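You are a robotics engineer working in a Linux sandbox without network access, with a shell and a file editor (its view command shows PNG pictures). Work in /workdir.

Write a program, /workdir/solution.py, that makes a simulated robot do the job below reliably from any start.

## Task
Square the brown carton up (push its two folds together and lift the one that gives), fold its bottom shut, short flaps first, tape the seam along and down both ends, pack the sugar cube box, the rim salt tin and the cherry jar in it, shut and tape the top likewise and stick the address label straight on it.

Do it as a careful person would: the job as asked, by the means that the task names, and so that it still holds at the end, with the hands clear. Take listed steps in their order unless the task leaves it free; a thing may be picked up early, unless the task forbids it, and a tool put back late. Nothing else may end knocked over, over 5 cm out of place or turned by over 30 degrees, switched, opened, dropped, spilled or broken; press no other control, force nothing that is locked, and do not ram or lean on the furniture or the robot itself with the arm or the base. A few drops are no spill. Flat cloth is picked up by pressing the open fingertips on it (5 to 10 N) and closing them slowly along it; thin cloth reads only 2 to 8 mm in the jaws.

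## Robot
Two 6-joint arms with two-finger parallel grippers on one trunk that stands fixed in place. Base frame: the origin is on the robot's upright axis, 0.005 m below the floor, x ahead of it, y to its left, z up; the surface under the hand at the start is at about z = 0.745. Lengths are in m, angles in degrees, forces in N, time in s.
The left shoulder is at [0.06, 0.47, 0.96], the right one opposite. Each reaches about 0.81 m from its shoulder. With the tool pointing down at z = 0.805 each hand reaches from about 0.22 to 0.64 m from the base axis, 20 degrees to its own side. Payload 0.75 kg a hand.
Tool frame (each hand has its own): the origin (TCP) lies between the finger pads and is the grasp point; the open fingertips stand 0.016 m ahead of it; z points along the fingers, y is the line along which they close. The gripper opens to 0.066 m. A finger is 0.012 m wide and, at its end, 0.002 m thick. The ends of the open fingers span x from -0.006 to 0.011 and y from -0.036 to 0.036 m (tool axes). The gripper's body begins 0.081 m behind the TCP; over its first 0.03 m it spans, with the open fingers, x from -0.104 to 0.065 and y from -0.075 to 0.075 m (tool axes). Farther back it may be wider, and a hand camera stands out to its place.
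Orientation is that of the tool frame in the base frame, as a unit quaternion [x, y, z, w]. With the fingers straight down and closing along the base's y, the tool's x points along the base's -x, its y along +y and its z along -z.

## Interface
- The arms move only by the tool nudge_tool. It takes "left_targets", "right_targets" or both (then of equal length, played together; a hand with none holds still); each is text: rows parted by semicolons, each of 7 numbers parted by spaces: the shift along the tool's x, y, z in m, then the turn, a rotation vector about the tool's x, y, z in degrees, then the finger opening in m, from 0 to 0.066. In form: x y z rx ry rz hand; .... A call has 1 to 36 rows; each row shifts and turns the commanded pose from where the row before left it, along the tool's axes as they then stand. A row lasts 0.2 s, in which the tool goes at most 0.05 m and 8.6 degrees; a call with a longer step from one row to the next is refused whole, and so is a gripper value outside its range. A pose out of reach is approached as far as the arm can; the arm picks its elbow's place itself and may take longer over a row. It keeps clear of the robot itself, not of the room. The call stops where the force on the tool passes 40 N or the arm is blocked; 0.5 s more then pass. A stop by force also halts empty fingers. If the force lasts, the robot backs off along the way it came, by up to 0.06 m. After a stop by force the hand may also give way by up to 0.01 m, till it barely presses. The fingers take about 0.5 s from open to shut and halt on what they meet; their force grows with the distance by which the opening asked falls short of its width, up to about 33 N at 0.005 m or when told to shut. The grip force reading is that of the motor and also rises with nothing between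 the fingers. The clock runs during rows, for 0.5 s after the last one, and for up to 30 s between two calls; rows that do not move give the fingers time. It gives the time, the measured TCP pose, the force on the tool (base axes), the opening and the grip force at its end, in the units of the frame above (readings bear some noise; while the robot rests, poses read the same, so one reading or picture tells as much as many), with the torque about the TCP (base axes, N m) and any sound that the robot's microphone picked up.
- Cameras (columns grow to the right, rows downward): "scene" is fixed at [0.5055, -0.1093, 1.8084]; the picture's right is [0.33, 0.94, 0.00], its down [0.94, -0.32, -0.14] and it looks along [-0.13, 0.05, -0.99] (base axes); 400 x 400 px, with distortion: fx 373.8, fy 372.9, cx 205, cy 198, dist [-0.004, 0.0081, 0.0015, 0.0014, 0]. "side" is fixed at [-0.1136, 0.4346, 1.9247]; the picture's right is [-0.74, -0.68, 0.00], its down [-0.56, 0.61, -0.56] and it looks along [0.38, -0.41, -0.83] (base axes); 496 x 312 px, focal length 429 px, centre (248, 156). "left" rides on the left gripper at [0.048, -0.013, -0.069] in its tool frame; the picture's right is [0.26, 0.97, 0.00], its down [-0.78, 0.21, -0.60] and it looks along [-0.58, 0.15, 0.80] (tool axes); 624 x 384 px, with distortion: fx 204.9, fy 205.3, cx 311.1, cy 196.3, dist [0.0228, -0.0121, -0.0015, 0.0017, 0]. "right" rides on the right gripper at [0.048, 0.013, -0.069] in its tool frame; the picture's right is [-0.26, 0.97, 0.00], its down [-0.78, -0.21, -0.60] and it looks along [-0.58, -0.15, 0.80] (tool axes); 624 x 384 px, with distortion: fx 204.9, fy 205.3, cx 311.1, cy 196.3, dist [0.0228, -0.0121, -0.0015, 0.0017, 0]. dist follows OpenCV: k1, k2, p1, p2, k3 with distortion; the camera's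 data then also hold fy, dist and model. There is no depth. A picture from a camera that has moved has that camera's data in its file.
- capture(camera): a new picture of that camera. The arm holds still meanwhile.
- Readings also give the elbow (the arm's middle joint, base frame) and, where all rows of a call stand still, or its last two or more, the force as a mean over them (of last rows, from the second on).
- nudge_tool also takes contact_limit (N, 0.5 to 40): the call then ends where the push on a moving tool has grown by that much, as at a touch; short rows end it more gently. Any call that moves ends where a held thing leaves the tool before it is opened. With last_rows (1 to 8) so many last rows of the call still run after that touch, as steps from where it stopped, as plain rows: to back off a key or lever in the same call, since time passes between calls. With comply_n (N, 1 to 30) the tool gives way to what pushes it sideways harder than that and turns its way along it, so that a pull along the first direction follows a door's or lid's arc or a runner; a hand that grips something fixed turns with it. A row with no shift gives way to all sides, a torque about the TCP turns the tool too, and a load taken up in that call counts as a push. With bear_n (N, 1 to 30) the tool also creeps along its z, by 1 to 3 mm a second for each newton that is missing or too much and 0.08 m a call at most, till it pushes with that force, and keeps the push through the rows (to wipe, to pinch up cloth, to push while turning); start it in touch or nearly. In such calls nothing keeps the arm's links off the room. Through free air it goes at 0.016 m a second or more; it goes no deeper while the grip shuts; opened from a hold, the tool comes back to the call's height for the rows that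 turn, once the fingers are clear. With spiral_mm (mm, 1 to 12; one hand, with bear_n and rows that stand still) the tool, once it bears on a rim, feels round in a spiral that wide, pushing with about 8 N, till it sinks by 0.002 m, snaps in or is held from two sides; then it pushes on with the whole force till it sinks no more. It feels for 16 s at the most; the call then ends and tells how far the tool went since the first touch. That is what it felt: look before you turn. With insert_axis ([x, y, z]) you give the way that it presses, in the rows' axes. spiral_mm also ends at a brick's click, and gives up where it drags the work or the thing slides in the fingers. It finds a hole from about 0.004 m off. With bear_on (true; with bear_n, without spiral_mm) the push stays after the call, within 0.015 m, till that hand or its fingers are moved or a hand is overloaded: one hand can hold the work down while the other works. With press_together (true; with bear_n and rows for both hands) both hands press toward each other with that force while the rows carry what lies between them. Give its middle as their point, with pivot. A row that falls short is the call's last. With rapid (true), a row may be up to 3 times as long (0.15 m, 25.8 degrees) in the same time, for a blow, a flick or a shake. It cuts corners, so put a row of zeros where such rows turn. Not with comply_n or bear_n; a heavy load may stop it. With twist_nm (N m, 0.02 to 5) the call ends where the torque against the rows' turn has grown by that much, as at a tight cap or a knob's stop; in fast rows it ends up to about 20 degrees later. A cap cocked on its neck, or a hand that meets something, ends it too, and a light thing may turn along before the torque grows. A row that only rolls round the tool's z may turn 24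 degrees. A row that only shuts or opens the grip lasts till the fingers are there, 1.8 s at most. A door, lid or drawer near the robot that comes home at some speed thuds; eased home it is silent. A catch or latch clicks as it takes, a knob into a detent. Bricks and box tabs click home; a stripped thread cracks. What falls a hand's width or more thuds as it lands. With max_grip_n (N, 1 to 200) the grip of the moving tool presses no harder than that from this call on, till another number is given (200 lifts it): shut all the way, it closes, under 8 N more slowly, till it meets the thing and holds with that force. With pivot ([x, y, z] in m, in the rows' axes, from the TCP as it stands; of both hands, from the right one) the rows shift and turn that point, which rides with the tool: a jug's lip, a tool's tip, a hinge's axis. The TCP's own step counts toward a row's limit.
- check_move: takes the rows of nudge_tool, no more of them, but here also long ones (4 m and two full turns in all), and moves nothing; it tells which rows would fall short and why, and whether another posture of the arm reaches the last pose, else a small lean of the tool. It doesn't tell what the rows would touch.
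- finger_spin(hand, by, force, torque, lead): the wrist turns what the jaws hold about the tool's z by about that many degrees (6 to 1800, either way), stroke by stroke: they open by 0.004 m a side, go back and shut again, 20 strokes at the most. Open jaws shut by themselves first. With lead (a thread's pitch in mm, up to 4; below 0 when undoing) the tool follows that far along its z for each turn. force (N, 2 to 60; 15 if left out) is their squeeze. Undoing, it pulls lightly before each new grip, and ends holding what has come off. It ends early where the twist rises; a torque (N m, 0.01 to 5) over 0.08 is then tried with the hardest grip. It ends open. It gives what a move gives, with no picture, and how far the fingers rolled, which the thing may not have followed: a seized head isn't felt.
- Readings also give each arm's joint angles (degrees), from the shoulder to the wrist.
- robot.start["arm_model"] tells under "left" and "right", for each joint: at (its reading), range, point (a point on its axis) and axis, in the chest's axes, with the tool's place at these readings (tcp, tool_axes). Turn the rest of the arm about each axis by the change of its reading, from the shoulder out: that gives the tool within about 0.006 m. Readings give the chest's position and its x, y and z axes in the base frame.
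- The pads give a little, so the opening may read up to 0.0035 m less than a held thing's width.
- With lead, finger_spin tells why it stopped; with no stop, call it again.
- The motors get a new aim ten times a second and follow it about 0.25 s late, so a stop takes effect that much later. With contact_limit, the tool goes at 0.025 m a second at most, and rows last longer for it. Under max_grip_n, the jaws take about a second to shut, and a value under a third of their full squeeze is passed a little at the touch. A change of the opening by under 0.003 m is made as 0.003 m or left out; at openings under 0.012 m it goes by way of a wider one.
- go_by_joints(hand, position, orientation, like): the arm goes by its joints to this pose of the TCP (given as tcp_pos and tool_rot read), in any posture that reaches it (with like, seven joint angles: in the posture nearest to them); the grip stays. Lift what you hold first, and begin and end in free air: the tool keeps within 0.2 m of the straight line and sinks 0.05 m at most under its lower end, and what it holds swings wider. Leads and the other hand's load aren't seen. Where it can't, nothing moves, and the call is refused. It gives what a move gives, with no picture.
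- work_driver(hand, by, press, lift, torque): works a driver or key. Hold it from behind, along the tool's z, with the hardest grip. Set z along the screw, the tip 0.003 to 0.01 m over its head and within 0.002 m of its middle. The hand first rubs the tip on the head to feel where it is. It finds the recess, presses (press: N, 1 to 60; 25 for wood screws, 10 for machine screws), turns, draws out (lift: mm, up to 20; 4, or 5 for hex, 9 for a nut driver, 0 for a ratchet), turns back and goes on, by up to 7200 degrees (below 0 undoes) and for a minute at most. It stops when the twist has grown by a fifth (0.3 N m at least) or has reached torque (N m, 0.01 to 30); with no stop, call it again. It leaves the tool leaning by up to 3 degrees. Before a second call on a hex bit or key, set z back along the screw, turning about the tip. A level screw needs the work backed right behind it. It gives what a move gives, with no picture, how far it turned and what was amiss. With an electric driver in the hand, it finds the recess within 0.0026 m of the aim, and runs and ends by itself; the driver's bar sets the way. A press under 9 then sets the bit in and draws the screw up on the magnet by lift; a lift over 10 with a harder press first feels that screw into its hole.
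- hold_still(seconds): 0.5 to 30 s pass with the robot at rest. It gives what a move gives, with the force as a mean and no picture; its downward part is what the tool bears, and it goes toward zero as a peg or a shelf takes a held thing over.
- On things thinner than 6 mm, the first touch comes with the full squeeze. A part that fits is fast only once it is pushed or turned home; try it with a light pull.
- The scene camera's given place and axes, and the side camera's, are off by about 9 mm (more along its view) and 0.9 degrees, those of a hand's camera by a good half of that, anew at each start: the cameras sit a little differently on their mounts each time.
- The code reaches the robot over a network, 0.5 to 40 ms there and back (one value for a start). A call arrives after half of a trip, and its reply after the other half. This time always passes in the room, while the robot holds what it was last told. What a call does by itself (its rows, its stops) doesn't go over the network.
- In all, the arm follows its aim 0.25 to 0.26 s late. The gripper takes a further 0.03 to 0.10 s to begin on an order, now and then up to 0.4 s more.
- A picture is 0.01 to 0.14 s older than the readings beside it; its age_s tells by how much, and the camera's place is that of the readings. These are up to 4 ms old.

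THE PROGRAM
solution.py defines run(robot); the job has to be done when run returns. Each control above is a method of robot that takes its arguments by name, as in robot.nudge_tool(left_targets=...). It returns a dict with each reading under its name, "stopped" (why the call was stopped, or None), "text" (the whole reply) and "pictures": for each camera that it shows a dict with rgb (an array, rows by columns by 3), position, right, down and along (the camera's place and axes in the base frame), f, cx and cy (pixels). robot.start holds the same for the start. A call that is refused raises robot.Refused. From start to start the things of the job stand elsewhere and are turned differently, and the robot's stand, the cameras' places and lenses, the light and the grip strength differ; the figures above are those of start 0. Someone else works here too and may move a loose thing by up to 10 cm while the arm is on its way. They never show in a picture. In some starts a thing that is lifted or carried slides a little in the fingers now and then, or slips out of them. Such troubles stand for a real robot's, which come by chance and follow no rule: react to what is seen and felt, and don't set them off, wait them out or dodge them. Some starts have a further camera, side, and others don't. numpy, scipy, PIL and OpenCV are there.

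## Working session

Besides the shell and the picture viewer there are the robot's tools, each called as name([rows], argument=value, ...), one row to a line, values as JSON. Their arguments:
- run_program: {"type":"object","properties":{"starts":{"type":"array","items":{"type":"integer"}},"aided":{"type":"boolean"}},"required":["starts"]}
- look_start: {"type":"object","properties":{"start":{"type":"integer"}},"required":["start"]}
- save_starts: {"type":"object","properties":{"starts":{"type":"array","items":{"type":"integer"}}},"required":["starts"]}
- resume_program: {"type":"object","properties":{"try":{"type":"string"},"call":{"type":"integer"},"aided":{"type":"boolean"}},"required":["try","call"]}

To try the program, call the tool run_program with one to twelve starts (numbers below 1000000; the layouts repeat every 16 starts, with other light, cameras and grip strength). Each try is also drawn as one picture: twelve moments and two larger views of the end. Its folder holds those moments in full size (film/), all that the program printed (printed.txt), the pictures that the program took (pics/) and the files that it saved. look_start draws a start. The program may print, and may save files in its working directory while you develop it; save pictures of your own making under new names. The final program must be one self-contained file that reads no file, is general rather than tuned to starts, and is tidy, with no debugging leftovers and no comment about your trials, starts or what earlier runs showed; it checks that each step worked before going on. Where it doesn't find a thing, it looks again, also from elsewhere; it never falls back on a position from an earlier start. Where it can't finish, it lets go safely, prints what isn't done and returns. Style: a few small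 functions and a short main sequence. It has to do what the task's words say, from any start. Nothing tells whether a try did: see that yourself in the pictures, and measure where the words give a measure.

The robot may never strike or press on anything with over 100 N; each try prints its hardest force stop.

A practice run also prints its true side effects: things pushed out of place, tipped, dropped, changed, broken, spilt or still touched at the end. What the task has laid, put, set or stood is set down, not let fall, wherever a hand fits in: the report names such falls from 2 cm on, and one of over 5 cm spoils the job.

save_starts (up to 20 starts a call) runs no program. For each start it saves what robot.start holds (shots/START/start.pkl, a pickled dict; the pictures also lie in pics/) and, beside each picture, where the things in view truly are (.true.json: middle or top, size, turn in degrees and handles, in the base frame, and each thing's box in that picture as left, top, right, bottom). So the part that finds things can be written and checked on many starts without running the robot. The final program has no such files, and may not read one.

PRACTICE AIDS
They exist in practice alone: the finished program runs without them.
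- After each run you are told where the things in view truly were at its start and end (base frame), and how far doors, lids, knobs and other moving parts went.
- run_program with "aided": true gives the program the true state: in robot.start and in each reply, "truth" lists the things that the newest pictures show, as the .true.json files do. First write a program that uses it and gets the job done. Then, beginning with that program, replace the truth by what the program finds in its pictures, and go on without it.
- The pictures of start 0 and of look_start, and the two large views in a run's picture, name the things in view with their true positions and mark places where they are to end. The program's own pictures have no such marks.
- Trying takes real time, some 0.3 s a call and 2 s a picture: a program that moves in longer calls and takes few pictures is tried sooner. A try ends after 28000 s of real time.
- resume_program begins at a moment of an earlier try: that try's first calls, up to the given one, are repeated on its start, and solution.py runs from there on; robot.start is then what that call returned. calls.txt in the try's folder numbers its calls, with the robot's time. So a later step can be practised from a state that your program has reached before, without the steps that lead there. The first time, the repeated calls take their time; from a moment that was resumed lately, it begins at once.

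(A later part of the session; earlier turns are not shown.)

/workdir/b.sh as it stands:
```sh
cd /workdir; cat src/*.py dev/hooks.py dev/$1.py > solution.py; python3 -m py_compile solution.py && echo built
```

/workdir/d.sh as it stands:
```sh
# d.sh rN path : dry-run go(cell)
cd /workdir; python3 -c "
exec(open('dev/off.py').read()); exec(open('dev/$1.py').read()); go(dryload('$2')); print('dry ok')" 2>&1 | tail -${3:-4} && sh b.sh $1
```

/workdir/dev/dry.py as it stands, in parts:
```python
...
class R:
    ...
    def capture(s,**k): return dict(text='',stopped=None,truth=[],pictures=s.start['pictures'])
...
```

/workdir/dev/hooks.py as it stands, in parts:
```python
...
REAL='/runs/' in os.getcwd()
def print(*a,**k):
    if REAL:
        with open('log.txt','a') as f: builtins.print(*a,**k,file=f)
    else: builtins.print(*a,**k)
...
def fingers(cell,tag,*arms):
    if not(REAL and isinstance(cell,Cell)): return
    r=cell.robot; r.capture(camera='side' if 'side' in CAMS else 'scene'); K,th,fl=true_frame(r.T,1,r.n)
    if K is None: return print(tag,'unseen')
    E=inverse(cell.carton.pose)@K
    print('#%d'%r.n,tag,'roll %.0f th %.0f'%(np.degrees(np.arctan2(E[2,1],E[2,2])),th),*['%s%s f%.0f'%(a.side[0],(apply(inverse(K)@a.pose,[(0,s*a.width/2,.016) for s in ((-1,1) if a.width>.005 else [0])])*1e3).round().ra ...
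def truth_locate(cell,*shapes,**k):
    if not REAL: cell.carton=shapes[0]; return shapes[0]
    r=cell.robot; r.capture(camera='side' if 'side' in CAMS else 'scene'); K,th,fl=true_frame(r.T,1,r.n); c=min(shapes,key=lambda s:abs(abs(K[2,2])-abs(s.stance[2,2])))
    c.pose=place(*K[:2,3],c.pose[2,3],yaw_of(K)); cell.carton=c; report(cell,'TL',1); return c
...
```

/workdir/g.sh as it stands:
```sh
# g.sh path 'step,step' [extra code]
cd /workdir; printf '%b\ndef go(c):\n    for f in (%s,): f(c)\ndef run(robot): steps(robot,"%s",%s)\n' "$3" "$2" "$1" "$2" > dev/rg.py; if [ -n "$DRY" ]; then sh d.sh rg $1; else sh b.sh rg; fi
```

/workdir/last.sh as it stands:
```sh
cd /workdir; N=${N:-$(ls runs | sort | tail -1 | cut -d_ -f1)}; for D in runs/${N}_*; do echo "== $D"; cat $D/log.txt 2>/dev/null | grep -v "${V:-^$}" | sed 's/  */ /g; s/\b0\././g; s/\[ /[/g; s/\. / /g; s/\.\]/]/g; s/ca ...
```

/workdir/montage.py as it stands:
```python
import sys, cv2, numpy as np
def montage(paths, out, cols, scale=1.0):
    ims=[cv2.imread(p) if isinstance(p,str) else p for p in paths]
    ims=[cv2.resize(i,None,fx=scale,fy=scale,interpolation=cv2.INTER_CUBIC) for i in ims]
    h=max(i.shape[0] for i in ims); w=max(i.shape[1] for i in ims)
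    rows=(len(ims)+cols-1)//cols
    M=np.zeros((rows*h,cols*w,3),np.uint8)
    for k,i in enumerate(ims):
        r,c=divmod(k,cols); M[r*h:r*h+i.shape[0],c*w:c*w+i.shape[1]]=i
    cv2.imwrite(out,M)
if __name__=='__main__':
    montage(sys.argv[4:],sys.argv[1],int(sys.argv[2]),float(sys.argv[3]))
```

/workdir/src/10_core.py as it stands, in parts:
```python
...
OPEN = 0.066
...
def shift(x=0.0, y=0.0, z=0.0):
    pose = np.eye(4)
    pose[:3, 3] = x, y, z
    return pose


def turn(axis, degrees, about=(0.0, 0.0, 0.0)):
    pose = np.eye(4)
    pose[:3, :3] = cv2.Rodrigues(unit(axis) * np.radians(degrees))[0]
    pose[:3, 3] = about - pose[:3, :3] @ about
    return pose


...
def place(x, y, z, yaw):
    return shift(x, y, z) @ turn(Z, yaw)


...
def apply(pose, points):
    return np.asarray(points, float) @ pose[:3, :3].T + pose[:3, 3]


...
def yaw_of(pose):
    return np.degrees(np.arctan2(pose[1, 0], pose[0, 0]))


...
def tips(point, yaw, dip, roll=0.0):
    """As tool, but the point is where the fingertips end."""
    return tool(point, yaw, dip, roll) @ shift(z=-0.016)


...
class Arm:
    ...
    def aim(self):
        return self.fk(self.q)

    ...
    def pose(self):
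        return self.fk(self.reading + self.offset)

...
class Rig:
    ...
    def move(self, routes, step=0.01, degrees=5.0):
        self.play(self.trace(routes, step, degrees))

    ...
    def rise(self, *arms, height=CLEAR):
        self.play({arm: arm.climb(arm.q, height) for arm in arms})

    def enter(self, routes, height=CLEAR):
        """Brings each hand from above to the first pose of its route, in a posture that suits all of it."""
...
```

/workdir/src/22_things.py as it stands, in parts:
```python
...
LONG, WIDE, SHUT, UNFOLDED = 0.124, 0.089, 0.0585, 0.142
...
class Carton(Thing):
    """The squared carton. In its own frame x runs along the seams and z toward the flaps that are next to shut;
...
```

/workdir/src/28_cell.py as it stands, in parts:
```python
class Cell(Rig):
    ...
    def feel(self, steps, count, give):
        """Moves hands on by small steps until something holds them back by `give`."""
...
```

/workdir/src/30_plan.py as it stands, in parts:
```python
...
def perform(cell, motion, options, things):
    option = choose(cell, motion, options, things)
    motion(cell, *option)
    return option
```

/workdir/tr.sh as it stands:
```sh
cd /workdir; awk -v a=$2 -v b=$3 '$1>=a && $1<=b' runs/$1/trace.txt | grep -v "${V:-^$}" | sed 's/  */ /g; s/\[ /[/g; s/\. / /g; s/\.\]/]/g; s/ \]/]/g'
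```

```bash
cd /workdir && cat > tmp/x.txt <<'E'
P={}
def carry(rig, carton, frames, y, z, rolls, leans):
    leans=P['lean']; own=carton.stance[:3,:3]
    def holds(frames, gap):
        pts=[own@(s*(LONG+gap),s*0.0008*carton.skew,0) for s in (-1,1)]
        R=[f@tips(pts[1],180,0,rolls[1]) for f in frames]
        if P['grips'][0]>.01: L=[f@tips(pts[0],0,0,rolls[0]) for f in frames]; L=[p@turn(Y,-leans[0]*p[2,0],(0,0,.016)) for p in L]
        else: L=[tips(apply(f,pts[0]),yaw_of(f),leans[0]) for f in frames]
        return {rig.left:L, rig.right:[p@turn(Y,-leans[1]*p[2,0],(0,0,.016)) for p in R]}
    rig.left.grip, rig.right.grip = P['grips']
    rig.enter(holds(frames, 0.024))
    rig.move(holds(frames[:1], 0.005))
    rig.feel({rig.left: 0.0015 * frames[0][:3, 0], rig.right: -0.0015 * frames[0][:3, 0]}, 12, P['give'])
    gap = (rig.right.aim - holds(frames[:1], 0)[rig.right][0])[:3, 3] @ frames[0][:3, 0]
    fingers(rig, "gap %.4f" % gap, *rig.arms)
    for a,b in ((1,4),(4,7),(7,10),(10,13)):
        rig.move(holds(frames[a:b], gap), step=0.007, degrees=3.5); fingers(rig,'f%d'%b,*rig.arms)
    rig.move(holds(frames[12::-1], gap), step=0.007, degrees=3.5); fingers(rig,'back',*rig.arms)
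    rig.move(holds(frames[:1], 0.028), step=0.007)
def t(cell):
    for p in (dict(grips=(0,OPEN),give=.0065,lean=(28,20)),dict(grips=(0,OPEN),give=.0065,lean=(28,8)),dict(grips=(.04,OPEN),give=.0065,lean=(28,28))):
        P.update(p); print(p); c=cell.carton
        perform(cell,roll_over,[(c,Carton(place(.39,-.22,c.pose[2,3],yaw),0,*c.ends),0,0,r,.02) for yaw in (-78,-86) for r in ((0,0),(0,180))],[]); truth_locate(cell,c)
E
DRY=1 sh g.sh 073_start9/opn137 't' "$(cat tmp/x.txt)"
```

```text
{'grips': (0, 0.066), 'give': 0.0065, 'lean': (28, 20)}
roll_over 0s [(0.359 -0.262 -86) (0.390 -0.220 -78) 0 0 [0 0] 0.02] ; {'grips': (0, 0.066), 'give': 0.0065, 'lean': (28, 8)}
roll_over 0s [(0.359 -0.262 -86) (0.390 -0.220 -78) 0 0 [0 0] 0.02] ; {'grips': (0.04, 0.066), 'give': 0.0065, 'lean': (28, 28)}
roll_over 0s [(0.359 -0.262 -86) (0.390 -0.220 -78) 0 0 [0 0] 0.02] ; dry ok
built
```

resume_program(try="073_start9", call=137, aided=true)

```text
start 9: the program ran to its end; ended at 234 s after 18 calls; force stops 0; side effects: gift carton right is still touched; gift carton left is still touched; picture: runs/077_start9/film.png
truly, at the start (base frame, m): brown carton middle [0.25, -0.17, 0.741], turned -92.0 degrees; sugar cube box middle [0.351, 0.035, 0.756], turned -36.0 degrees; brown carton inside top [0.201, -0.169, 0.828], turned -92.0 degrees; rim salt tin middle [0.323, 0.247, 0.756], turned 69.0 degrees; cherry jar middle [0.349, 0.159, 0.769], turned 45.0 degrees; address label middle [0.489, 0.055, 0.814], turned -91.0 degrees; label feeder middle [0.515, 0.055, 0.777], turned -91.0 degrees; brown carton left top flap middle [0.346, -0.138, 0.748], turned to 0.0 degrees (shut 90.0, open 0.0); brown carton left wall middle [0.251, -0.135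, 0.748], turned to 2.0 degrees (shut 90.0, open 0.0); brown carton front top flap middle [0.349, -0.173, 0.741], turned to 0.0 degrees (shut 90.0, open 0.0); brown carton left bottom flap middle [0.156, -0.133, 0.748], turned to 0.0 degrees (shut 90.0, open 0.0); brown carton back top flap middle [0.344, -0.343, 0.751], turned to 0.0 degrees (shut 90.0, open 0.0); brown carton back wall middle [0.245, -0.34, 0.751], turned to 178.0 degrees (shut 90.0, open 0.0); brown carton front bottom flap middle [0.151, -0.168, 0.741], turned to 0.0 degrees (shut 90.0, open 0.0); brown carton back bottom flap middle [0.147, -0.337, 0.751], turned to 0.0 degrees (shut 90.0, open 0.0)
truly, at the end (base frame, m): brown carton middle [0.357, -0.244, 0.773], turned -86.0 degrees; sugar cube box middle [0.351, 0.035, 0.756], turned -36.0 degrees; rim salt tin middle [0.323, 0.247, 0.756], turned 69.0 degrees; cherry jar middle [0.349, 0.159, 0.769], turned 45.0 degrees; address label middle [0.489, 0.055, 0.814], turned -91.0 degrees; brown carton left wall middle [0.35, -0.156, 0.823], turned to 53.7 degrees (shut 90.0, open 0.0); brown carton right wall middle [0.368, -0.39, 0.887], turned to 53.7 degrees (shut 90.0, open 0.0); brown carton left top flap middle [0.445, -0.149, 0.823], turned to 0.0 degrees (shut 90.0, open 0.0); brown carton left bottom flap middle [0.256, -0.163, 0.823], turned to 0.0 degrees (shut 90.0, open 0.0); brown carton right bottom flap middle [0.273, -0.397, 0.887], turned to -0.0 degrees (shut 90.0, open 0.0); brown carton right top flap middle [0.462, -0.383, 0.887], turned to -0.0 degrees (shut 90.0, open 0.0); brown carton back wall middle [0.361, -0.302, 0.936], turned to 126.3 degrees (shut 90.0, open 0.0); brown carton front top flap middle [0.455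, -0.236, 0.773], turned to 0.0 degrees (shut 90.0, open 0.0); brown carton front bottom flap middle [0.258, -0.251, 0.773], turned to 0.0 degrees (shut 90.0, open 0.0); brown carton back bottom flap middle [0.263, -0.309, 0.936], turned to 0.0 degrees (shut 90.0, open 0.0); brown carton back top flap middle [0.46, -0.295, 0.936], turned to 0.0 degrees (shut 90.0, open 0.0)
truly, parts that move: brown carton left top flap turns from 90 (shut) to 0 (open) degrees: 0 at the start, 0 to 0 on the way, 0 at the end; brown carton left wall turns from 90 (shut) to 0 (open) degrees: 2 at the start, 2 to 82.1 on the way, 53.7 at the end; brown carton front top flap turns from 90 (shut) to 0 (open) degrees: 0 at the start, 0 to 0 on the way, 0 at the end; brown carton left bottom flap turns from 90 (shut) to 0 (open) degrees: 0 at the start, 0 to 0 on the way, 0 at the end; brown carton back top flap turns from 90 (shut) to 0 (open) degrees: 0 at the start, 0 to 0 on the way, 0 at the end; brown carton back wall turns from 90 (shut) to 0 (open) degrees: 178 at the start, 98 to 178 on the way, 126.3 at the end; brown carton front bottom flap turns from 90 (shut) to 0 (open) degrees: 0 at the start, 0 to 0 on the way, 0 at the end; brown carton back bottom flap turns from 90 (shut) to 0 (open) degrees: 0 at the start, 0 to 0 on the way, 0 at the end
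```

```bash
cd /workdir && sh last.sh
```

```text
== runs/077_start9
{'grips': (0, .066), 'give': .0065, 'lean': (28, 20)}
 plan roll_over 0s room 15 [(.359 -.262 -86) (.390 -.220 -78) 0 0 [0 0] .02]
FAILED the fingers met nothing ['t', 'perform', 'roll_over', 'carry', 'feel']
#155 err [11 -1 27] yaw -.0 roll 90 tilt 15.6 th 54 fl 0 0 0 0 | 0 0 0 0
SAVED fail @ 155 t 234 real 36
```

```bash
cd /workdir && cat > tmp/x.txt <<'E'
def t(cell):
    r=cell.right; F=cell.carton.pose; cell.rise(cell.left); first=True
    def where():
        if not REAL: return np.zeros(3)
        cell.robot.capture(camera='side'); T=cell.robot.T
        return {k:np.array(t['centre']) for k,t in T.items() if t['n']==cell.robot.n and 'carton' in k}
    for g,ly,lx in [(.02,a,0) for a in (0,8,15,25,-8,-15,-25)]+[(0,a,0) for a in (0,10,-10)]+[(.02,0,a) for a in (5,12,25)]+[(.02,10,8),(.02,-10,8),(.02,45,0),(0,0,15)]:
        r.grip=g; p=F@shift(0,-.06,.018)@turn(Y,-ly)@turn(X,lx)@tips((0,0,0),0,90)
        if first: cell.enter({r:[p]}); first=False
        cell.move({r:[p]}); cell.feel({r:-.003*Z},10,.004); a=where(); q=r.aim; f=r.force[2]
        cell.move({r:[shift(y=-.02)@q]},step=.005); b=where(); went=(q-r.pose)[1,3]; fy=r.force[1]
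        if REAL: print(g,ly,lx,'fz %.0f fy %.0f hand %.0f carton %.0f'%(f,fy,went*1e3,1e3*np.mean([(a[k]-b[k])[1] for k in a if k in b])))
        cell.move({r:[shift(y=.005)@q,q,shift(z=.02)@q]},step=.005)
E
DRY=1 sh g.sh 069_start9/loc96 't' "$(cat tmp/x.txt)"
```

```text
              ~~~~~~~~~~^^^^^^^^^^^^^^^^^^^^^^^
  File "/workdir/src/10_core.py", line 346, in trace
    raise Failed("the %s arm does not reach" % arm.side)
Failed: the right arm does not reach
built
```

```bash
cd /workdir && sed -i 's/p=F@shift(0,-.06,.018)@turn(Y,-ly)@turn(X,lx)@tips((0,0,0),0,90)/p=F@shift(0,-.06,.018)@turn(Z,20)@turn(Y,-ly)@turn(X,lx)@tips((0,0,0),0,90)/; s/(.02,45,0),/(.02,35,0),/' tmp/x.txt; DRY=1 sh g.sh 069_start9/loc96 't' "$(cat tmp/x.txt)"
```

```text
dry ok
built
```

resume_program(try="069_start9", call=96, aided=true)

```text
start 9: the program crashed; ended at 150 s after 9 calls; force stops 0; side effects: gift carton back is still touched; picture: runs/078_start9/film.png
truly, at the start (base frame, m): brown carton middle [0.25, -0.17, 0.741], turned -92.0 degrees; sugar cube box middle [0.351, 0.035, 0.756], turned -36.0 degrees; brown carton inside top [0.201, -0.169, 0.828], turned -92.0 degrees; rim salt tin middle [0.323, 0.247, 0.756], turned 69.0 degrees; cherry jar middle [0.349, 0.159, 0.769], turned 45.0 degrees; address label middle [0.489, 0.055, 0.814], turned -91.0 degrees; label feeder middle [0.515, 0.055, 0.777], turned -91.0 degrees; brown carton left top flap middle [0.346, -0.138, 0.748], turned to 0.0 degrees (shut 90.0, open 0.0); brown carton left wall middle [0.251, -0.135, 0.748], turned to 2.0 degrees (shut 90.0, open 0.0); brown carton front top flap middle [0.349, -0.173, 0.741], turned to 0.0 degrees (shut 90.0, open 0.0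); brown carton left bottom flap middle [0.156, -0.133, 0.748], turned to 0.0 degrees (shut 90.0, open 0.0); brown carton back top flap middle [0.344, -0.343, 0.751], turned to 0.0 degrees (shut 90.0, open 0.0); brown carton back wall middle [0.245, -0.34, 0.751], turned to 178.0 degrees (shut 90.0, open 0.0); brown carton front bottom flap middle [0.151, -0.168, 0.741], turned to 0.0 degrees (shut 90.0, open 0.0); brown carton back bottom flap middle [0.147, -0.337, 0.751], turned to 0.0 degrees (shut 90.0, open 0.0)
truly, at the end (base frame, m): brown carton middle [0.357, -0.204, 0.741], turned -85.0 degrees; sugar cube box middle [0.351, 0.035, 0.756], turned -36.0 degrees; brown carton inside top [0.308, -0.208, 0.828], turned -85.0 degrees; rim salt tin middle [0.323, 0.247, 0.756], turned 69.0 degrees; cherry jar middle [0.349, 0.159, 0.769], turned 45.0 degrees; address label middle [0.489, 0.055, 0.814], turned -91.0 degrees; brown carton left wall middle [0.354, -0.169, 0.748], turned to 2.0 degrees (shut 90.0, open 0.0); brown carton back wall middle [0.372, -0.373, 0.751], turned to 178.0 degrees (shut 90.0, open 0.0); brown carton front top flap middle [0.456, -0.195, 0.741], turned to 0.0 degrees (shut 90.0, open 0.0); brown carton front bottom flap middle [0.259, -0.212, 0.741], turned to 0.0 degrees (shut 90.0, open 0.0); brown carton left top flap middle [0.449, -0.16, 0.748], turned to 0.0 degrees (shut 90.0, open 0.0); brown carton left bottom flap middle [0.26, -0.177, 0.748], turned to 0.0 degrees (shut 90.0, open 0.0); brown carton back top flap middle [0.471, -0.364, 0.751], turned to 0.0 degrees (shut 90.0, open 0.0); brown carton back bottom flap middle [0.274, -0.381, 0.751], turned to 0.0 degrees (shut 90.0, open 0.0); leaflet middle [0.689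, -0.253, 0.872], turned -96.0 degrees; label feeder middle [0.515, 0.055, 0.777], turned -91.0 degrees
truly, parts that move: brown carton left top flap turns from 90 (shut) to 0 (open) degrees: 0 at the start, 0 to 0 on the way, 0 at the end; brown carton left wall turns from 90 (shut) to 0 (open) degrees: 2 at the start, 2 to 2 on the way, 2 at the end; brown carton front top flap turns from 90 (shut) to 0 (open) degrees: 0 at the start, 0 to 0 on the way, 0 at the end; brown carton left bottom flap turns from 90 (shut) to 0 (open) degrees: 0 at the start, 0 to 0 on the way, 0 at the end; brown carton back top flap turns from 90 (shut) to 0 (open) degrees: 0 at the start, 0 to 0 on the way, 0 at the end; brown carton back wall turns from 90 (shut) to 0 (open) degrees: 178 at the start, 178 to 178 on the way, 178 at the end; brown carton front bottom flap turns from 90 (shut) to 0 (open) degrees: 0 at the start, 0 to 0 on the way, 0 at the end; brown carton back bottom flap turns from 90 (shut) to 0 (open) degrees: 0 at the start, 0 to 0 on the way, 0 at the end
Traceback (most recent call last):
  File "solution.py", line 1597, in run
    def run(robot): steps(robot,"069_start9/loc96",t)
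                    ~~~~~^^^^^^^^^^^^^^^^^^^^^^^^^^^^
  File "solution.py", line 1576, in steps
    for f in todo: f(cell); save(cell,'%s%d'%(f.__name__.strip('<>'),cell.robot.n))
                   ~^^^^^^
  File "solution.py", line 1591, in t
    cell.move({r:[p]}); cell.feel({r:-.003*Z},10,.004); a=where(); q=r.aim; f=r.force[2]
                                                          ~~~~~^^
  File "solution.py", line 1587, in where
    return {k:np.array(t['centre']) for k,t in T.items() if t['n']==cell.robot.n and 'carton' in k}
                       ~^^^^^^^^^^
KeyError: 'centre'
```

```bash
cd /workdir && sh last.sh
```

```text
== runs/078_start9
```

```bash
cd /workdir && sed -i "s/and 'carton' in k}/and 'carton' in k and 'centre' in t}/" tmp/x.txt; DRY=1 sh g.sh 069_start9/loc96 't' "$(cat tmp/x.txt)"
```

```text
dry ok
built
```

resume_program(try="069_start9", call=96, aided=true)

```text
start 9: the program ran to its end; ended at 174 s after 31 calls; force stops 0; side effects: none; picture: runs/079_start9/film.png
truly, at the start (base frame, m): brown carton middle [0.25, -0.17, 0.741], turned -92.0 degrees; sugar cube box middle [0.351, 0.035, 0.756], turned -36.0 degrees; brown carton inside top [0.201, -0.169, 0.828], turned -92.0 degrees; rim salt tin middle [0.323, 0.247, 0.756], turned 69.0 degrees; cherry jar middle [0.349, 0.159, 0.769], turned 45.0 degrees; address label middle [0.489, 0.055, 0.814], turned -91.0 degrees; label feeder middle [0.515, 0.055, 0.777], turned -91.0 degrees; brown carton left top flap middle [0.346, -0.138, 0.748], turned to 0.0 degrees (shut 90.0, open 0.0); brown carton left wall middle [0.251, -0.135, 0.748], turned to 2.0 degrees (shut 90.0, open 0.0); brown carton front top flap middle [0.349, -0.173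, 0.741], turned to 0.0 degrees (shut 90.0, open 0.0); brown carton left bottom flap middle [0.156, -0.133, 0.748], turned to 0.0 degrees (shut 90.0, open 0.0); brown carton back top flap middle [0.344, -0.343, 0.751], turned to 0.0 degrees (shut 90.0, open 0.0); brown carton back wall middle [0.245, -0.34, 0.751], turned to 178.0 degrees (shut 90.0, open 0.0); brown carton front bottom flap middle [0.151, -0.168, 0.741], turned to 0.0 degrees (shut 90.0, open 0.0); brown carton back bottom flap middle [0.147, -0.337, 0.751], turned to 0.0 degrees (shut 90.0, open 0.0)
truly, at the end (base frame, m): brown carton middle [0.368, -0.2, 0.741], turned -84.0 degrees; sugar cube box middle [0.351, 0.035, 0.756], turned -36.0 degrees; brown carton inside top [0.318, -0.205, 0.828], turned -84.0 degrees; rim salt tin middle [0.323, 0.247, 0.756], turned 69.0 degrees; cherry jar middle [0.349, 0.159, 0.769], turned 45.0 degrees; address label middle [0.489, 0.055, 0.814], turned -91.0 degrees; brown carton left wall middle [0.364, -0.165, 0.748], turned to 2.0 degrees (shut 90.0, open 0.0); brown carton back wall middle [0.384, -0.369, 0.751], turned to 178.0 degrees (shut 90.0, open 0.0); brown carton front bottom flap middle [0.269, -0.21, 0.741], turned to 0.0 degrees (shut 90.0, open 0.0); brown carton left bottom flap middle [0.27, -0.174, 0.748], turned to 0.0 degrees (shut 90.0, open 0.0); brown carton back bottom flap middle [0.286, -0.379, 0.751], turned to 0.0 degrees (shut 90.0, open 0.0); brown carton front top flap middle [0.466, -0.191, 0.741], turned to 0.0 degrees (shut 90.0, open 0.0); brown carton left top flap middle [0.459, -0.156, 0.748], turned to 0.0 degrees (shut 90.0, open 0.0); brown carton back top flap middle [0.482, -0.36, 0.751], turned to 0.0 degrees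 (shut 90.0, open 0.0); leaflet middle [0.689, -0.253, 0.872], turned -96.0 degrees; label feeder middle [0.515, 0.055, 0.777], turned -91.0 degrees
truly, parts that move: brown carton left top flap turns from 90 (shut) to 0 (open) degrees: 0 at the start, 0 to 0 on the way, 0 at the end; brown carton left wall turns from 90 (shut) to 0 (open) degrees: 2 at the start, 2 to 2 on the way, 2 at the end; brown carton front top flap turns from 90 (shut) to 0 (open) degrees: 0 at the start, 0 to 0 on the way, 0 at the end; brown carton left bottom flap turns from 90 (shut) to 0 (open) degrees: 0 at the start, 0 to 0 on the way, 0 at the end; brown carton back top flap turns from 90 (shut) to 0 (open) degrees: 0 at the start, 0 to 0 on the way, 0 at the end; brown carton back wall turns from 90 (shut) to 0 (open) degrees: 178 at the start, 178 to 178 on the way, 178 at the end; brown carton front bottom flap turns from 90 (shut) to 0 (open) degrees: 0 at the start, 0 to 0 on the way, 0 at the end; brown carton back bottom flap turns from 90 (shut) to 0 (open) degrees: 0 at the start, 0 to 0 on the way, 0 at the end
```

```bash
cd /workdir && sh last.sh
```

```text
== runs/079_start9
.02 0 0 fz 17 fy 8 hand 18 carton 18
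.02 8 0 fz 26 fy 9 hand 16 carton 13
.02 15 0 fz 26 fy 9 hand 16 carton 14
 #125 nudge_tool None right hand out of reach, approached as far as the arm can: row 2 (row 2: the arm can't take that pose from this posture; short by .004 m and 1.0 degrees)
FAILED a move was cut short ['t', 'move', 'play', 'play']
#127 err [9 2 1] yaw .9 th 2 fl 0 ? 0 0 | 0 ? 0 0
SAVED fail @ 127 t 174 real 43
```

```bash
cd /workdir && sed -i 's/p=F@shift(0,-.06,.018)@turn(Z,20)@/p=F@shift(0,-.03,.018)@turn(Z,100 if ly else 25)@/; s/for a in (0,8,15,25,-8,-15,-25)/for a in (20,27,-8,-15,-22)/' tmp/x.txt; DRY=1 sh g.sh 069_start9/loc96 't' "$(cat tmp/x.txt)"
```

```text
dry ok
built
```

resume_program(try="069_start9", call=96, aided=true)

```text
start 9: the program ran to its end; ended at 305 s after 130 calls; force stops 0; side effects: none; picture: runs/080_start9/film.png
truly, at the start (base frame, m): brown carton middle [0.25, -0.17, 0.741], turned -92.0 degrees; sugar cube box middle [0.351, 0.035, 0.756], turned -36.0 degrees; brown carton inside top [0.201, -0.169, 0.828], turned -92.0 degrees; rim salt tin middle [0.323, 0.247, 0.756], turned 69.0 degrees; cherry jar middle [0.349, 0.159, 0.769], turned 45.0 degrees; address label middle [0.489, 0.055, 0.814], turned -91.0 degrees; label feeder middle [0.515, 0.055, 0.777], turned -91.0 degrees; brown carton left top flap middle [0.346, -0.138, 0.748], turned to 0.0 degrees (shut 90.0, open 0.0); brown carton left wall middle [0.251, -0.135, 0.748], turned to 2.0 degrees (shut 90.0, open 0.0); brown carton front top flap middle [0.349, -0.173, 0.741], turned to 0.0 degrees (shut 90.0, open 0.0); brown carton left bottom flap middle [0.156, -0.133, 0.748], turned to 0.0 degrees (shut 90.0, open 0.0); brown carton back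 top flap middle [0.344, -0.343, 0.751], turned to 0.0 degrees (shut 90.0, open 0.0); brown carton back wall middle [0.245, -0.34, 0.751], turned to 178.0 degrees (shut 90.0, open 0.0); brown carton front bottom flap middle [0.151, -0.168, 0.741], turned to 0.0 degrees (shut 90.0, open 0.0); brown carton back bottom flap middle [0.147, -0.337, 0.751], turned to 0.0 degrees (shut 90.0, open 0.0)
truly, at the end (base frame, m): brown carton middle [0.392, -0.199, 0.741], turned -81.0 degrees; sugar cube box middle [0.351, 0.035, 0.756], turned -36.0 degrees; brown carton inside top [0.343, -0.207, 0.828], turned -81.0 degrees; rim salt tin middle [0.323, 0.247, 0.756], turned 69.0 degrees; cherry jar middle [0.349, 0.159, 0.769], turned 45.0 degrees; address label middle [0.489, 0.055, 0.814], turned -91.0 degrees; brown carton front bottom flap middle [0.295, -0.215, 0.741], turned to 0.0 degrees (shut 90.0, open 0.0); brown carton left wall middle [0.387, -0.165, 0.748], turned to 2.0 degrees (shut 90.0, open 0.0); brown carton left bottom flap middle [0.293, -0.179, 0.748], turned to 0.0 degrees (shut 90.0, open 0.0); brown carton front top flap middle [0.49, -0.184, 0.741], turned to 0.0 degrees (shut 90.0, open 0.0); brown carton back wall middle [0.419, -0.367, 0.751], turned to 178.0 degrees (shut 90.0, open 0.0); brown carton left top flap middle [0.481, -0.15, 0.748], turned to 0.0 degrees (shut 90.0, open 0.0); brown carton back bottom flap middle [0.321, -0.383, 0.751], turned to 0.0 degrees (shut 90.0, open 0.0); brown carton back top flap middle [0.516, -0.352, 0.751], turned to -1.1 degrees (shut 90.0, open 0.0); brown carton right top flap middle [0.518, -0.387, 0.744], turned to -0.0 degrees (shut 90.0, open 0.0); leaflet middle [0.689, -0.253, 0.872], turned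 -96.0 degrees
truly, parts that move: brown carton left top flap turns from 90 (shut) to 0 (open) degrees: 0 at the start, 0 to 0 on the way, 0 at the end; brown carton left wall turns from 90 (shut) to 0 (open) degrees: 2 at the start, 2 to 2 on the way, 2 at the end; brown carton front top flap turns from 90 (shut) to 0 (open) degrees: 0 at the start, 0 to 0 on the way, 0 at the end; brown carton left bottom flap turns from 90 (shut) to 0 (open) degrees: 0 at the start, 0 to 0 on the way, 0 at the end; brown carton back top flap turns from 90 (shut) to 0 (open) degrees: 0 at the start, -1.1 to 0 on the way, -1.1 at the end; brown carton back wall turns from 90 (shut) to 0 (open) degrees: 178 at the start, 178 to 178 on the way, 178 at the end; brown carton front bottom flap turns from 90 (shut) to 0 (open) degrees: 0 at the start, 0 to 0 on the way, 0 at the end; brown carton back bottom flap turns from 90 (shut) to 0 (open) degrees: 0 at the start, 0 to 0 on the way, 0 at the end
```

```bash
cd /workdir && sh last.sh
```

```text
== runs/080_start9
.02 20 0 fz 22 fy 9 hand 15 carton 15
.02 27 0 fz 25 fy 9 hand 15 carton 14
.02 -8 0 fz 18 fy 12 hand 14 carton 15
.02 -15 0 fz 16 fy 12 hand 15 carton 16
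.02 -22 0 fz 16 fy 14 hand 14 carton 14
0 0 0 fz 17 fy 11 hand 16 carton 12
0 10 0 fz 18 fy 10 hand 17 carton 16
0 -10 0 fz 19 fy 12 hand 14 carton 15
.02 0 5 fz 20 fy 10 hand 17 carton 14
.02 0 12 fz 22 fy 10 hand 16 carton 13
.02 0 25 fz 22 fy 8 hand 15 carton 16
.02 10 8 fz 16 fy 10 hand 15 carton 13
.02 -10 8 fz 13 fy 11 hand 15 carton 16
.02 35 0 fz 23 fy 8 hand 14 carton 15
0 0 15 fz 15 fy 8 hand 14 carton 15
SAVED t226 @ 226 t 305 real 210
```

```bash
cd /workdir && sh tr.sh 077_start9 138 155; python3 - <<'E'
import glob,cv2,sys
sys.path.insert(0,'.')
from montage import montage
fs=sorted(glob.glob('runs/077_start9/film/*')); print([f[-8:] for f in fs])
montage([cv2.imread(f)[90:290,180:420] for f in fs[3:]],'tmp/v.png',5,1.1)
E
```

```text
138 rise l[288 -79 1160] e[-3.4 1.9 -0.3] f[1 2 -6] w0.0 r[251 -333 1161] e[-0.6 0.7 0.8] f[5 0 -6] w65.9
140 swing r[358 -417 1155] e[3.3 -1.3 -5] f[0 3 3] w65.9
141 enter l[348 -101 830] e[0.6 -0.9 -0.1] f[-10 13 6] w0.0 r[375 -425 835] e[3.8 -0.3 -2.9] f[-8 2 6] w65.9
142 carry l[349 -120 829] e[0.2 -0.5 -0.7] f[-9 16 7] w0.0 r[370 -405 836] e[-0.1 0.3 -1.7] f[7 -3 -9] w65.9
143 feel l[349 -121 829] e[0.3 -0.7 -0.5] f[-10 16 6] w0.0 r[370 -404 837] e[-0.2 0 -1.5] f[10 -6 -10] w65.9
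144 feel l[350 -121 828] e[0.9 0.8 -1.3] f[-10 18 6] w0.0 r[370 -404 836] e[0.3 -1.3 -2] f[10 -8 -11] w65.9
145 feel l[351 -123 828] e[1.6 1.1 -1.2] f[-10 20 6] w0.0 r[371 -404 836] e[1 -2.8 -1.9] f[10 -10 -10] w65.9
146 feel l[351 -124 829] e[1.5 0.9 -0.9] f[-9 18 6] w0.0 r[370 -401 836] e[0.2 -1.5 -2.4] f[9 -8 -11] w65.9
147 feel l[351 -126 829] e[1.3 0.7 -0.5] f[-9 18 6] w0.0 r[370 -399 837] e[0.7 -0.6 -1.5] f[8 -7 -10] w65.9
148 feel l[351 -128 829] e[1.2 0.4 -0.2] f[-9 17 7] w0.0 r[370 -397 836] e[0.1 -0.8 -2.2] f[9 -7 -10] w65.9
149 feel l[351 -129 830] e[1 0.7 0.1] f[-9 17 7] w0.0 r[370 -397 836] e[0.4 -1.7 -2] f[10 -8 -12] w65.9
150 feel l[350 -131 829] e[0.8 0.6 -0.6] f[-9 17 7] w0.0 r[369 -394 836] e[0.1 -0.6 -2.4] f[9 -7 -12] w65.9
151 feel l[350 -132 830] e[0.5 0.5 0.4] f[-9 16 6] w0.0 r[369 -393 835] e[0.1 -0.8 -2.6] f[10 -6 -10] w65.9
152 feel l[351 -134 830] e[0.7 0.2 0.1] f[-9 17 7] w0.0 r[369 -391 836] e[0.1 -0.4 -2.5] f[10 -6 -10] w65.9
153 feel l[351 -135 829] e[1.3 1.1 -0.6] f[-9 17 7] w0.0 r[369 -390 836] e[0 -0.7 -2.3] f[9 -6 -11] w65.9
154 feel l[351 -138 831] e[0.9 -0.6 1.4] f[-9 16 6] w0.0 r[369 -388 836] e[-0.2 -0.6 -2.4] f[9 -6 -12] w65.9
['207s.png', '207s.png', '208s.png', '208s.png', '208s.png', '219s.png', '219s.png', '230s.png', '230s.png', '230s.png', '234s.png', '234s.png']
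```

View /workdir/tmp/v.png

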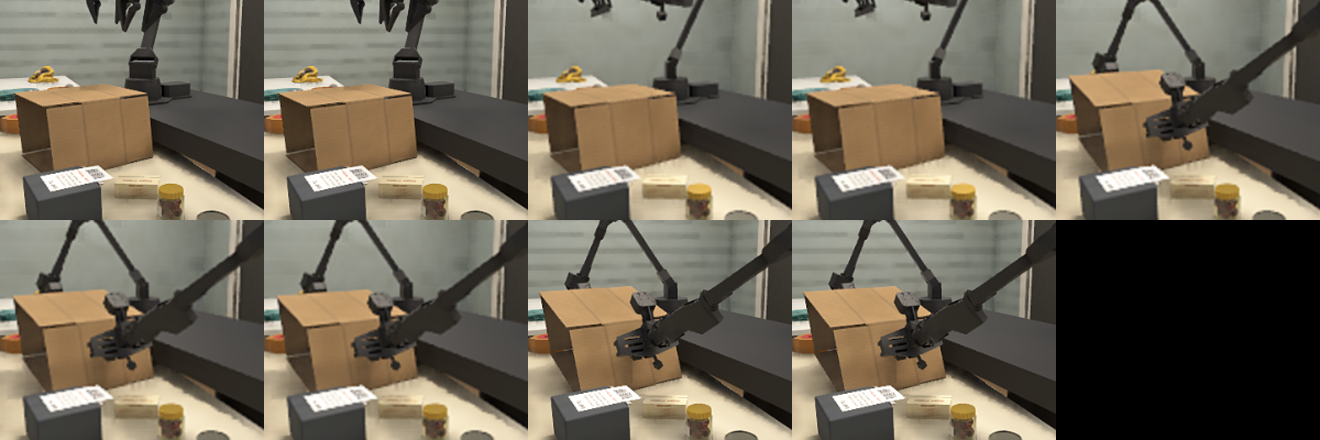

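```bash
cd /workdir && cat > tmp/x.txt <<'E'
def t(cell):
    c=cell.carton; l,r=cell.arms
    for gl,gr,ll,lr,dy,z in [(.06,.06,10,0,.006,.03),(0,.06,28,0,.006,.03),(.06,.06,10,20,.006,.03),(.06,0,10,20,.006,.03),(.06,.06,28,20,.015,.03),(.06,.06,10,10,0,.03),(.06,.06,10,0,.006,0)]:
        print('V',gl,gr,ll,lr,dy,z); l.grip,r.grip=gl,gr
        def H(gap,up=0):
            f=c.pose@shift(z=.089+z+up)
            return {l:[f@tips((-LONG-gap+.12*z,0,-dy),0,ll)],r:[f@tips((LONG+gap+.12*z,0,dy),180,lr)]}
        if l.aim[2,3]>1: cell.enter(H(.024))
        cell.move(H(.02))
        for gap,up in ((0,0),(-.002,0),(-.002,.03)):
            cell.move(H(gap,up),step=.006); fingers(cell,'',l,r)
        cell.move(H(-.002),step=.006); cell.move(H(.024)); truth_locate(cell,c)
E
DRY=1 sh g.sh 073_start9/opn137 't' "$(cat tmp/x.txt)"
```

```text
V 0.06 0.06 28 20 0.015 0.03
V 0.06 0.06 10 10 0 0.03
V 0.06 0.06 10 0 0.006 0
dry ok
built
```

resume_program(try="073_start9", call=137, aided=true)

```text
start 9: the program ran to its end; ended at 288 s after 75 calls; force stops 0; side effects: none; picture: runs/081_start9/film.png
truly, at the start (base frame, m): brown carton middle [0.25, -0.17, 0.741], turned -92.0 degrees; sugar cube box middle [0.351, 0.035, 0.756], turned -36.0 degrees; brown carton inside top [0.201, -0.169, 0.828], turned -92.0 degrees; rim salt tin middle [0.323, 0.247, 0.756], turned 69.0 degrees; cherry jar middle [0.349, 0.159, 0.769], turned 45.0 degrees; address label middle [0.489, 0.055, 0.814], turned -91.0 degrees; label feeder middle [0.515, 0.055, 0.777], turned -91.0 degrees; brown carton left top flap middle [0.346, -0.138, 0.748], turned to 0.0 degrees (shut 90.0, open 0.0); brown carton left wall middle [0.251, -0.135, 0.748], turned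 to 2.0 degrees (shut 90.0, open 0.0); brown carton front top flap middle [0.349, -0.173, 0.741], turned to 0.0 degrees (shut 90.0, open 0.0); brown carton left bottom flap middle [0.156, -0.133, 0.748], turned to 0.0 degrees (shut 90.0, open 0.0); brown carton back top flap middle [0.344, -0.343, 0.751], turned to 0.0 degrees (shut 90.0, open 0.0); brown carton back wall middle [0.245, -0.34, 0.751], turned to 178.0 degrees (shut 90.0, open 0.0); brown carton front bottom flap middle [0.151, -0.168, 0.741], turned to 0.0 degrees (shut 90.0, open 0.0); brown carton back bottom flap middle [0.147, -0.337, 0.751], turned to 0.0 degrees (shut 90.0, open 0.0)
truly, at the end (base frame, m): brown carton middle [0.374, -0.258, 0.741], turned -85.0 degrees; sugar cube box middle [0.351, 0.035, 0.756], turned -36.0 degrees; rim salt tin middle [0.323, 0.247, 0.756], turned 69.0 degrees; cherry jar middle [0.349, 0.159, 0.769], turned 45.0 degrees; address label middle [0.489, 0.055, 0.814], turned -91.0 degrees; brown carton right wall middle [0.384, -0.391, 0.827], turned to 82.4 degrees (shut 90.0, open 0.0); brown carton left wall middle [0.365, -0.148, 0.827], turned to 82.4 degrees (shut 90.0, open 0.0); brown carton right bottom flap middle [0.29, -0.398, 0.827], turned to -0.0 degrees (shut 90.0, open 0.0); brown carton right top flap middle [0.479, -0.383, 0.827], turned to -0.0 degrees (shut 90.0, open 0.0); brown carton left bottom flap middle [0.27, -0.155, 0.827], turned to 0.0 degrees (shut 90.0, open 0.0); brown carton left top flap middle [0.459, -0.14, 0.827], turned to 0.0 degrees (shut 90.0, open 0.0); brown carton back wall middle [0.375, -0.28, 0.913], turned to 97.6 degrees (shut 90.0, open 0.0); brown carton back bottom flap middle [0.277, -0.288, 0.913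], turned to 0.1 degrees (shut 90.0, open 0.0); brown carton back top flap middle [0.474, -0.272, 0.913], turned to 0.2 degrees (shut 90.0, open 0.0); brown carton front bottom flap middle [0.275, -0.266, 0.741], turned to 0.1 degrees (shut 90.0, open 0.0); brown carton front top flap middle [0.472, -0.25, 0.742], turned to 1.3 degrees (shut 90.0, open 0.0)
truly, parts that move: brown carton left top flap turns from 90 (shut) to 0 (open) degrees: 0 at the start, 0 to 0 on the way, 0 at the end; brown carton left wall turns from 90 (shut) to 0 (open) degrees: 2 at the start, 2 to 90.1 on the way, 82.4 at the end; brown carton front top flap turns from 90 (shut) to 0 (open) degrees: 0 at the start, 0 to 1.3 on the way, 1.3 at the end; brown carton left bottom flap turns from 90 (shut) to 0 (open) degrees: 0 at the start, 0 to 0 on the way, 0 at the end; brown carton back top flap turns from 90 (shut) to 0 (open) degrees: 0 at the start, 0 to 0.2 on the way, 0.2 at the end; brown carton back wall turns from 90 (shut) to 0 (open) degrees: 178 at the start, 89.9 to 178 on the way, 97.6 at the end; brown carton front bottom flap turns from 90 (shut) to 0 (open) degrees: 0 at the start, 0 to 0.1 on the way, 0.1 at the end; brown carton back bottom flap turns from 90 (shut) to 0 (open) degrees: 0 at the start, 0 to 0.1 on the way, 0.1 at the end
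```

```bash
cd /workdir && sh last.sh | sed 's/roll 90//; s/fl .*//'
```

```text
== runs/081_start9
V .06 .06 10 0 .006 .03
#144  th 83 l[-123 26 29 -123 26 -31] f28 r[130 35 -27 129 34 33] f20 lag 4
#146  th 83 l[-123 25 29 -123 26 -31] f35 r[130 35 -26 129 34 33] f23 lag 9
#148 roll 85 th 87 l[-125 25 29 -125 31 -31] f18 r[127 40 -26 126 35 33] f20 lag 7
#151 TL err [  -] yaw .0  tilt .1 th 82 
V 0 .06 28 0 .006 .03
#154  th 82 l[-124 24 -4] f27 r[129 34 -29 129 35 30] f19 lag 5
#156  th 83 l[-124 23 -6] f32 r[129 35 -29 129 35 31] f21 lag 9
#158  th 79 l[-117 52 1] f9 r[132 34 -30 131 34 30] f17 lag 5
#161 TL err [  -2] yaw -.0  tilt .0 th 76 
V .06 .06 10 20 .006 .03
#164  th 77 l[-120 27 30 -120 27 -30] f23 r[133 24 -27 132 24 33] f17 lag 4
#166  th 70 l[-117 27 29 -117 28 -30] f23 r[128 4 -26 128 4 33] f16 lag 2
#168 roll 87 th 71 l[-113 41 30 -112 44 -30] f21 r[134 23 -25 133 20 34] f14 lag 3
#171 TL err [  -4] yaw .0  tilt -.0 th 73 
V .06 0 10 20 .006 .03
#174  th 74 l[-119 26 32 -119 26 -28] f22 r[132 22 3] f17 lag 3
#176  th 69 l[-117 27 31 -117 27 -29] f23 r[129 5 5] f17 lag 2
#178 roll 89 th 70 l[-110 47 31 -109 48 -29] f21 r[135 25 3] f13 lag 3
#181 TL err [-  -5] yaw .0  tilt -.0 th 69 
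V .06 .06 28 20 .015 .03
#184  th 71 l[-121 18 29 -121 19 -31] f21 r[131 13 -27 130 13 33] f17 lag 2
#186  th 67 l[-119 19 29 -119 20 -30] f18 r[127 1 -28 127 1 32] f16 lag 2
#188  th 67 l[-109 44 30 -109 44 -29] f8 r[135 21 -27 135 21 33] f11 lag 1
#191 TL err [  -3] yaw .0  tilt .0 th 74 
V .06 .06 10 10 0 .03
#194  th 76 l[-118 34 30 -118 34 -30] f28 r[133 30 -29 133 30 31] f19 lag 3
#196  th 75 l[-118 33 30 -118 34 -30] f33 r[134 30 -29 134 30 31] f24 lag 8
#198 roll 89 th 77 l[-119 33 30 -119 35 -30] f18 r[133 32 -29 132 30 31] f19 lag 7
#201 TL err [  -1] yaw -.0  tilt -.0 th 79 
V .06 .06 10 0 .006 0
#204  th 79 l[-127 -4 32 -127 -4 -28] f31 r[126 6 -28 126 6 32] f21 lag 5
#206  th 80 l[-127 -4 32 -127 -4 -28] f36 r[127 6 -29 126 6 31] f25 lag 9
#208 roll 89 th 88 l[-127 -3 31 -127 -2 -29] f19 r[124 7 -28 124 6 32] f19 lag 7
#211 TL err [  -] yaw .0  tilt .1 th 82 
SAVED t211 @ 211 t 288 real 114
```

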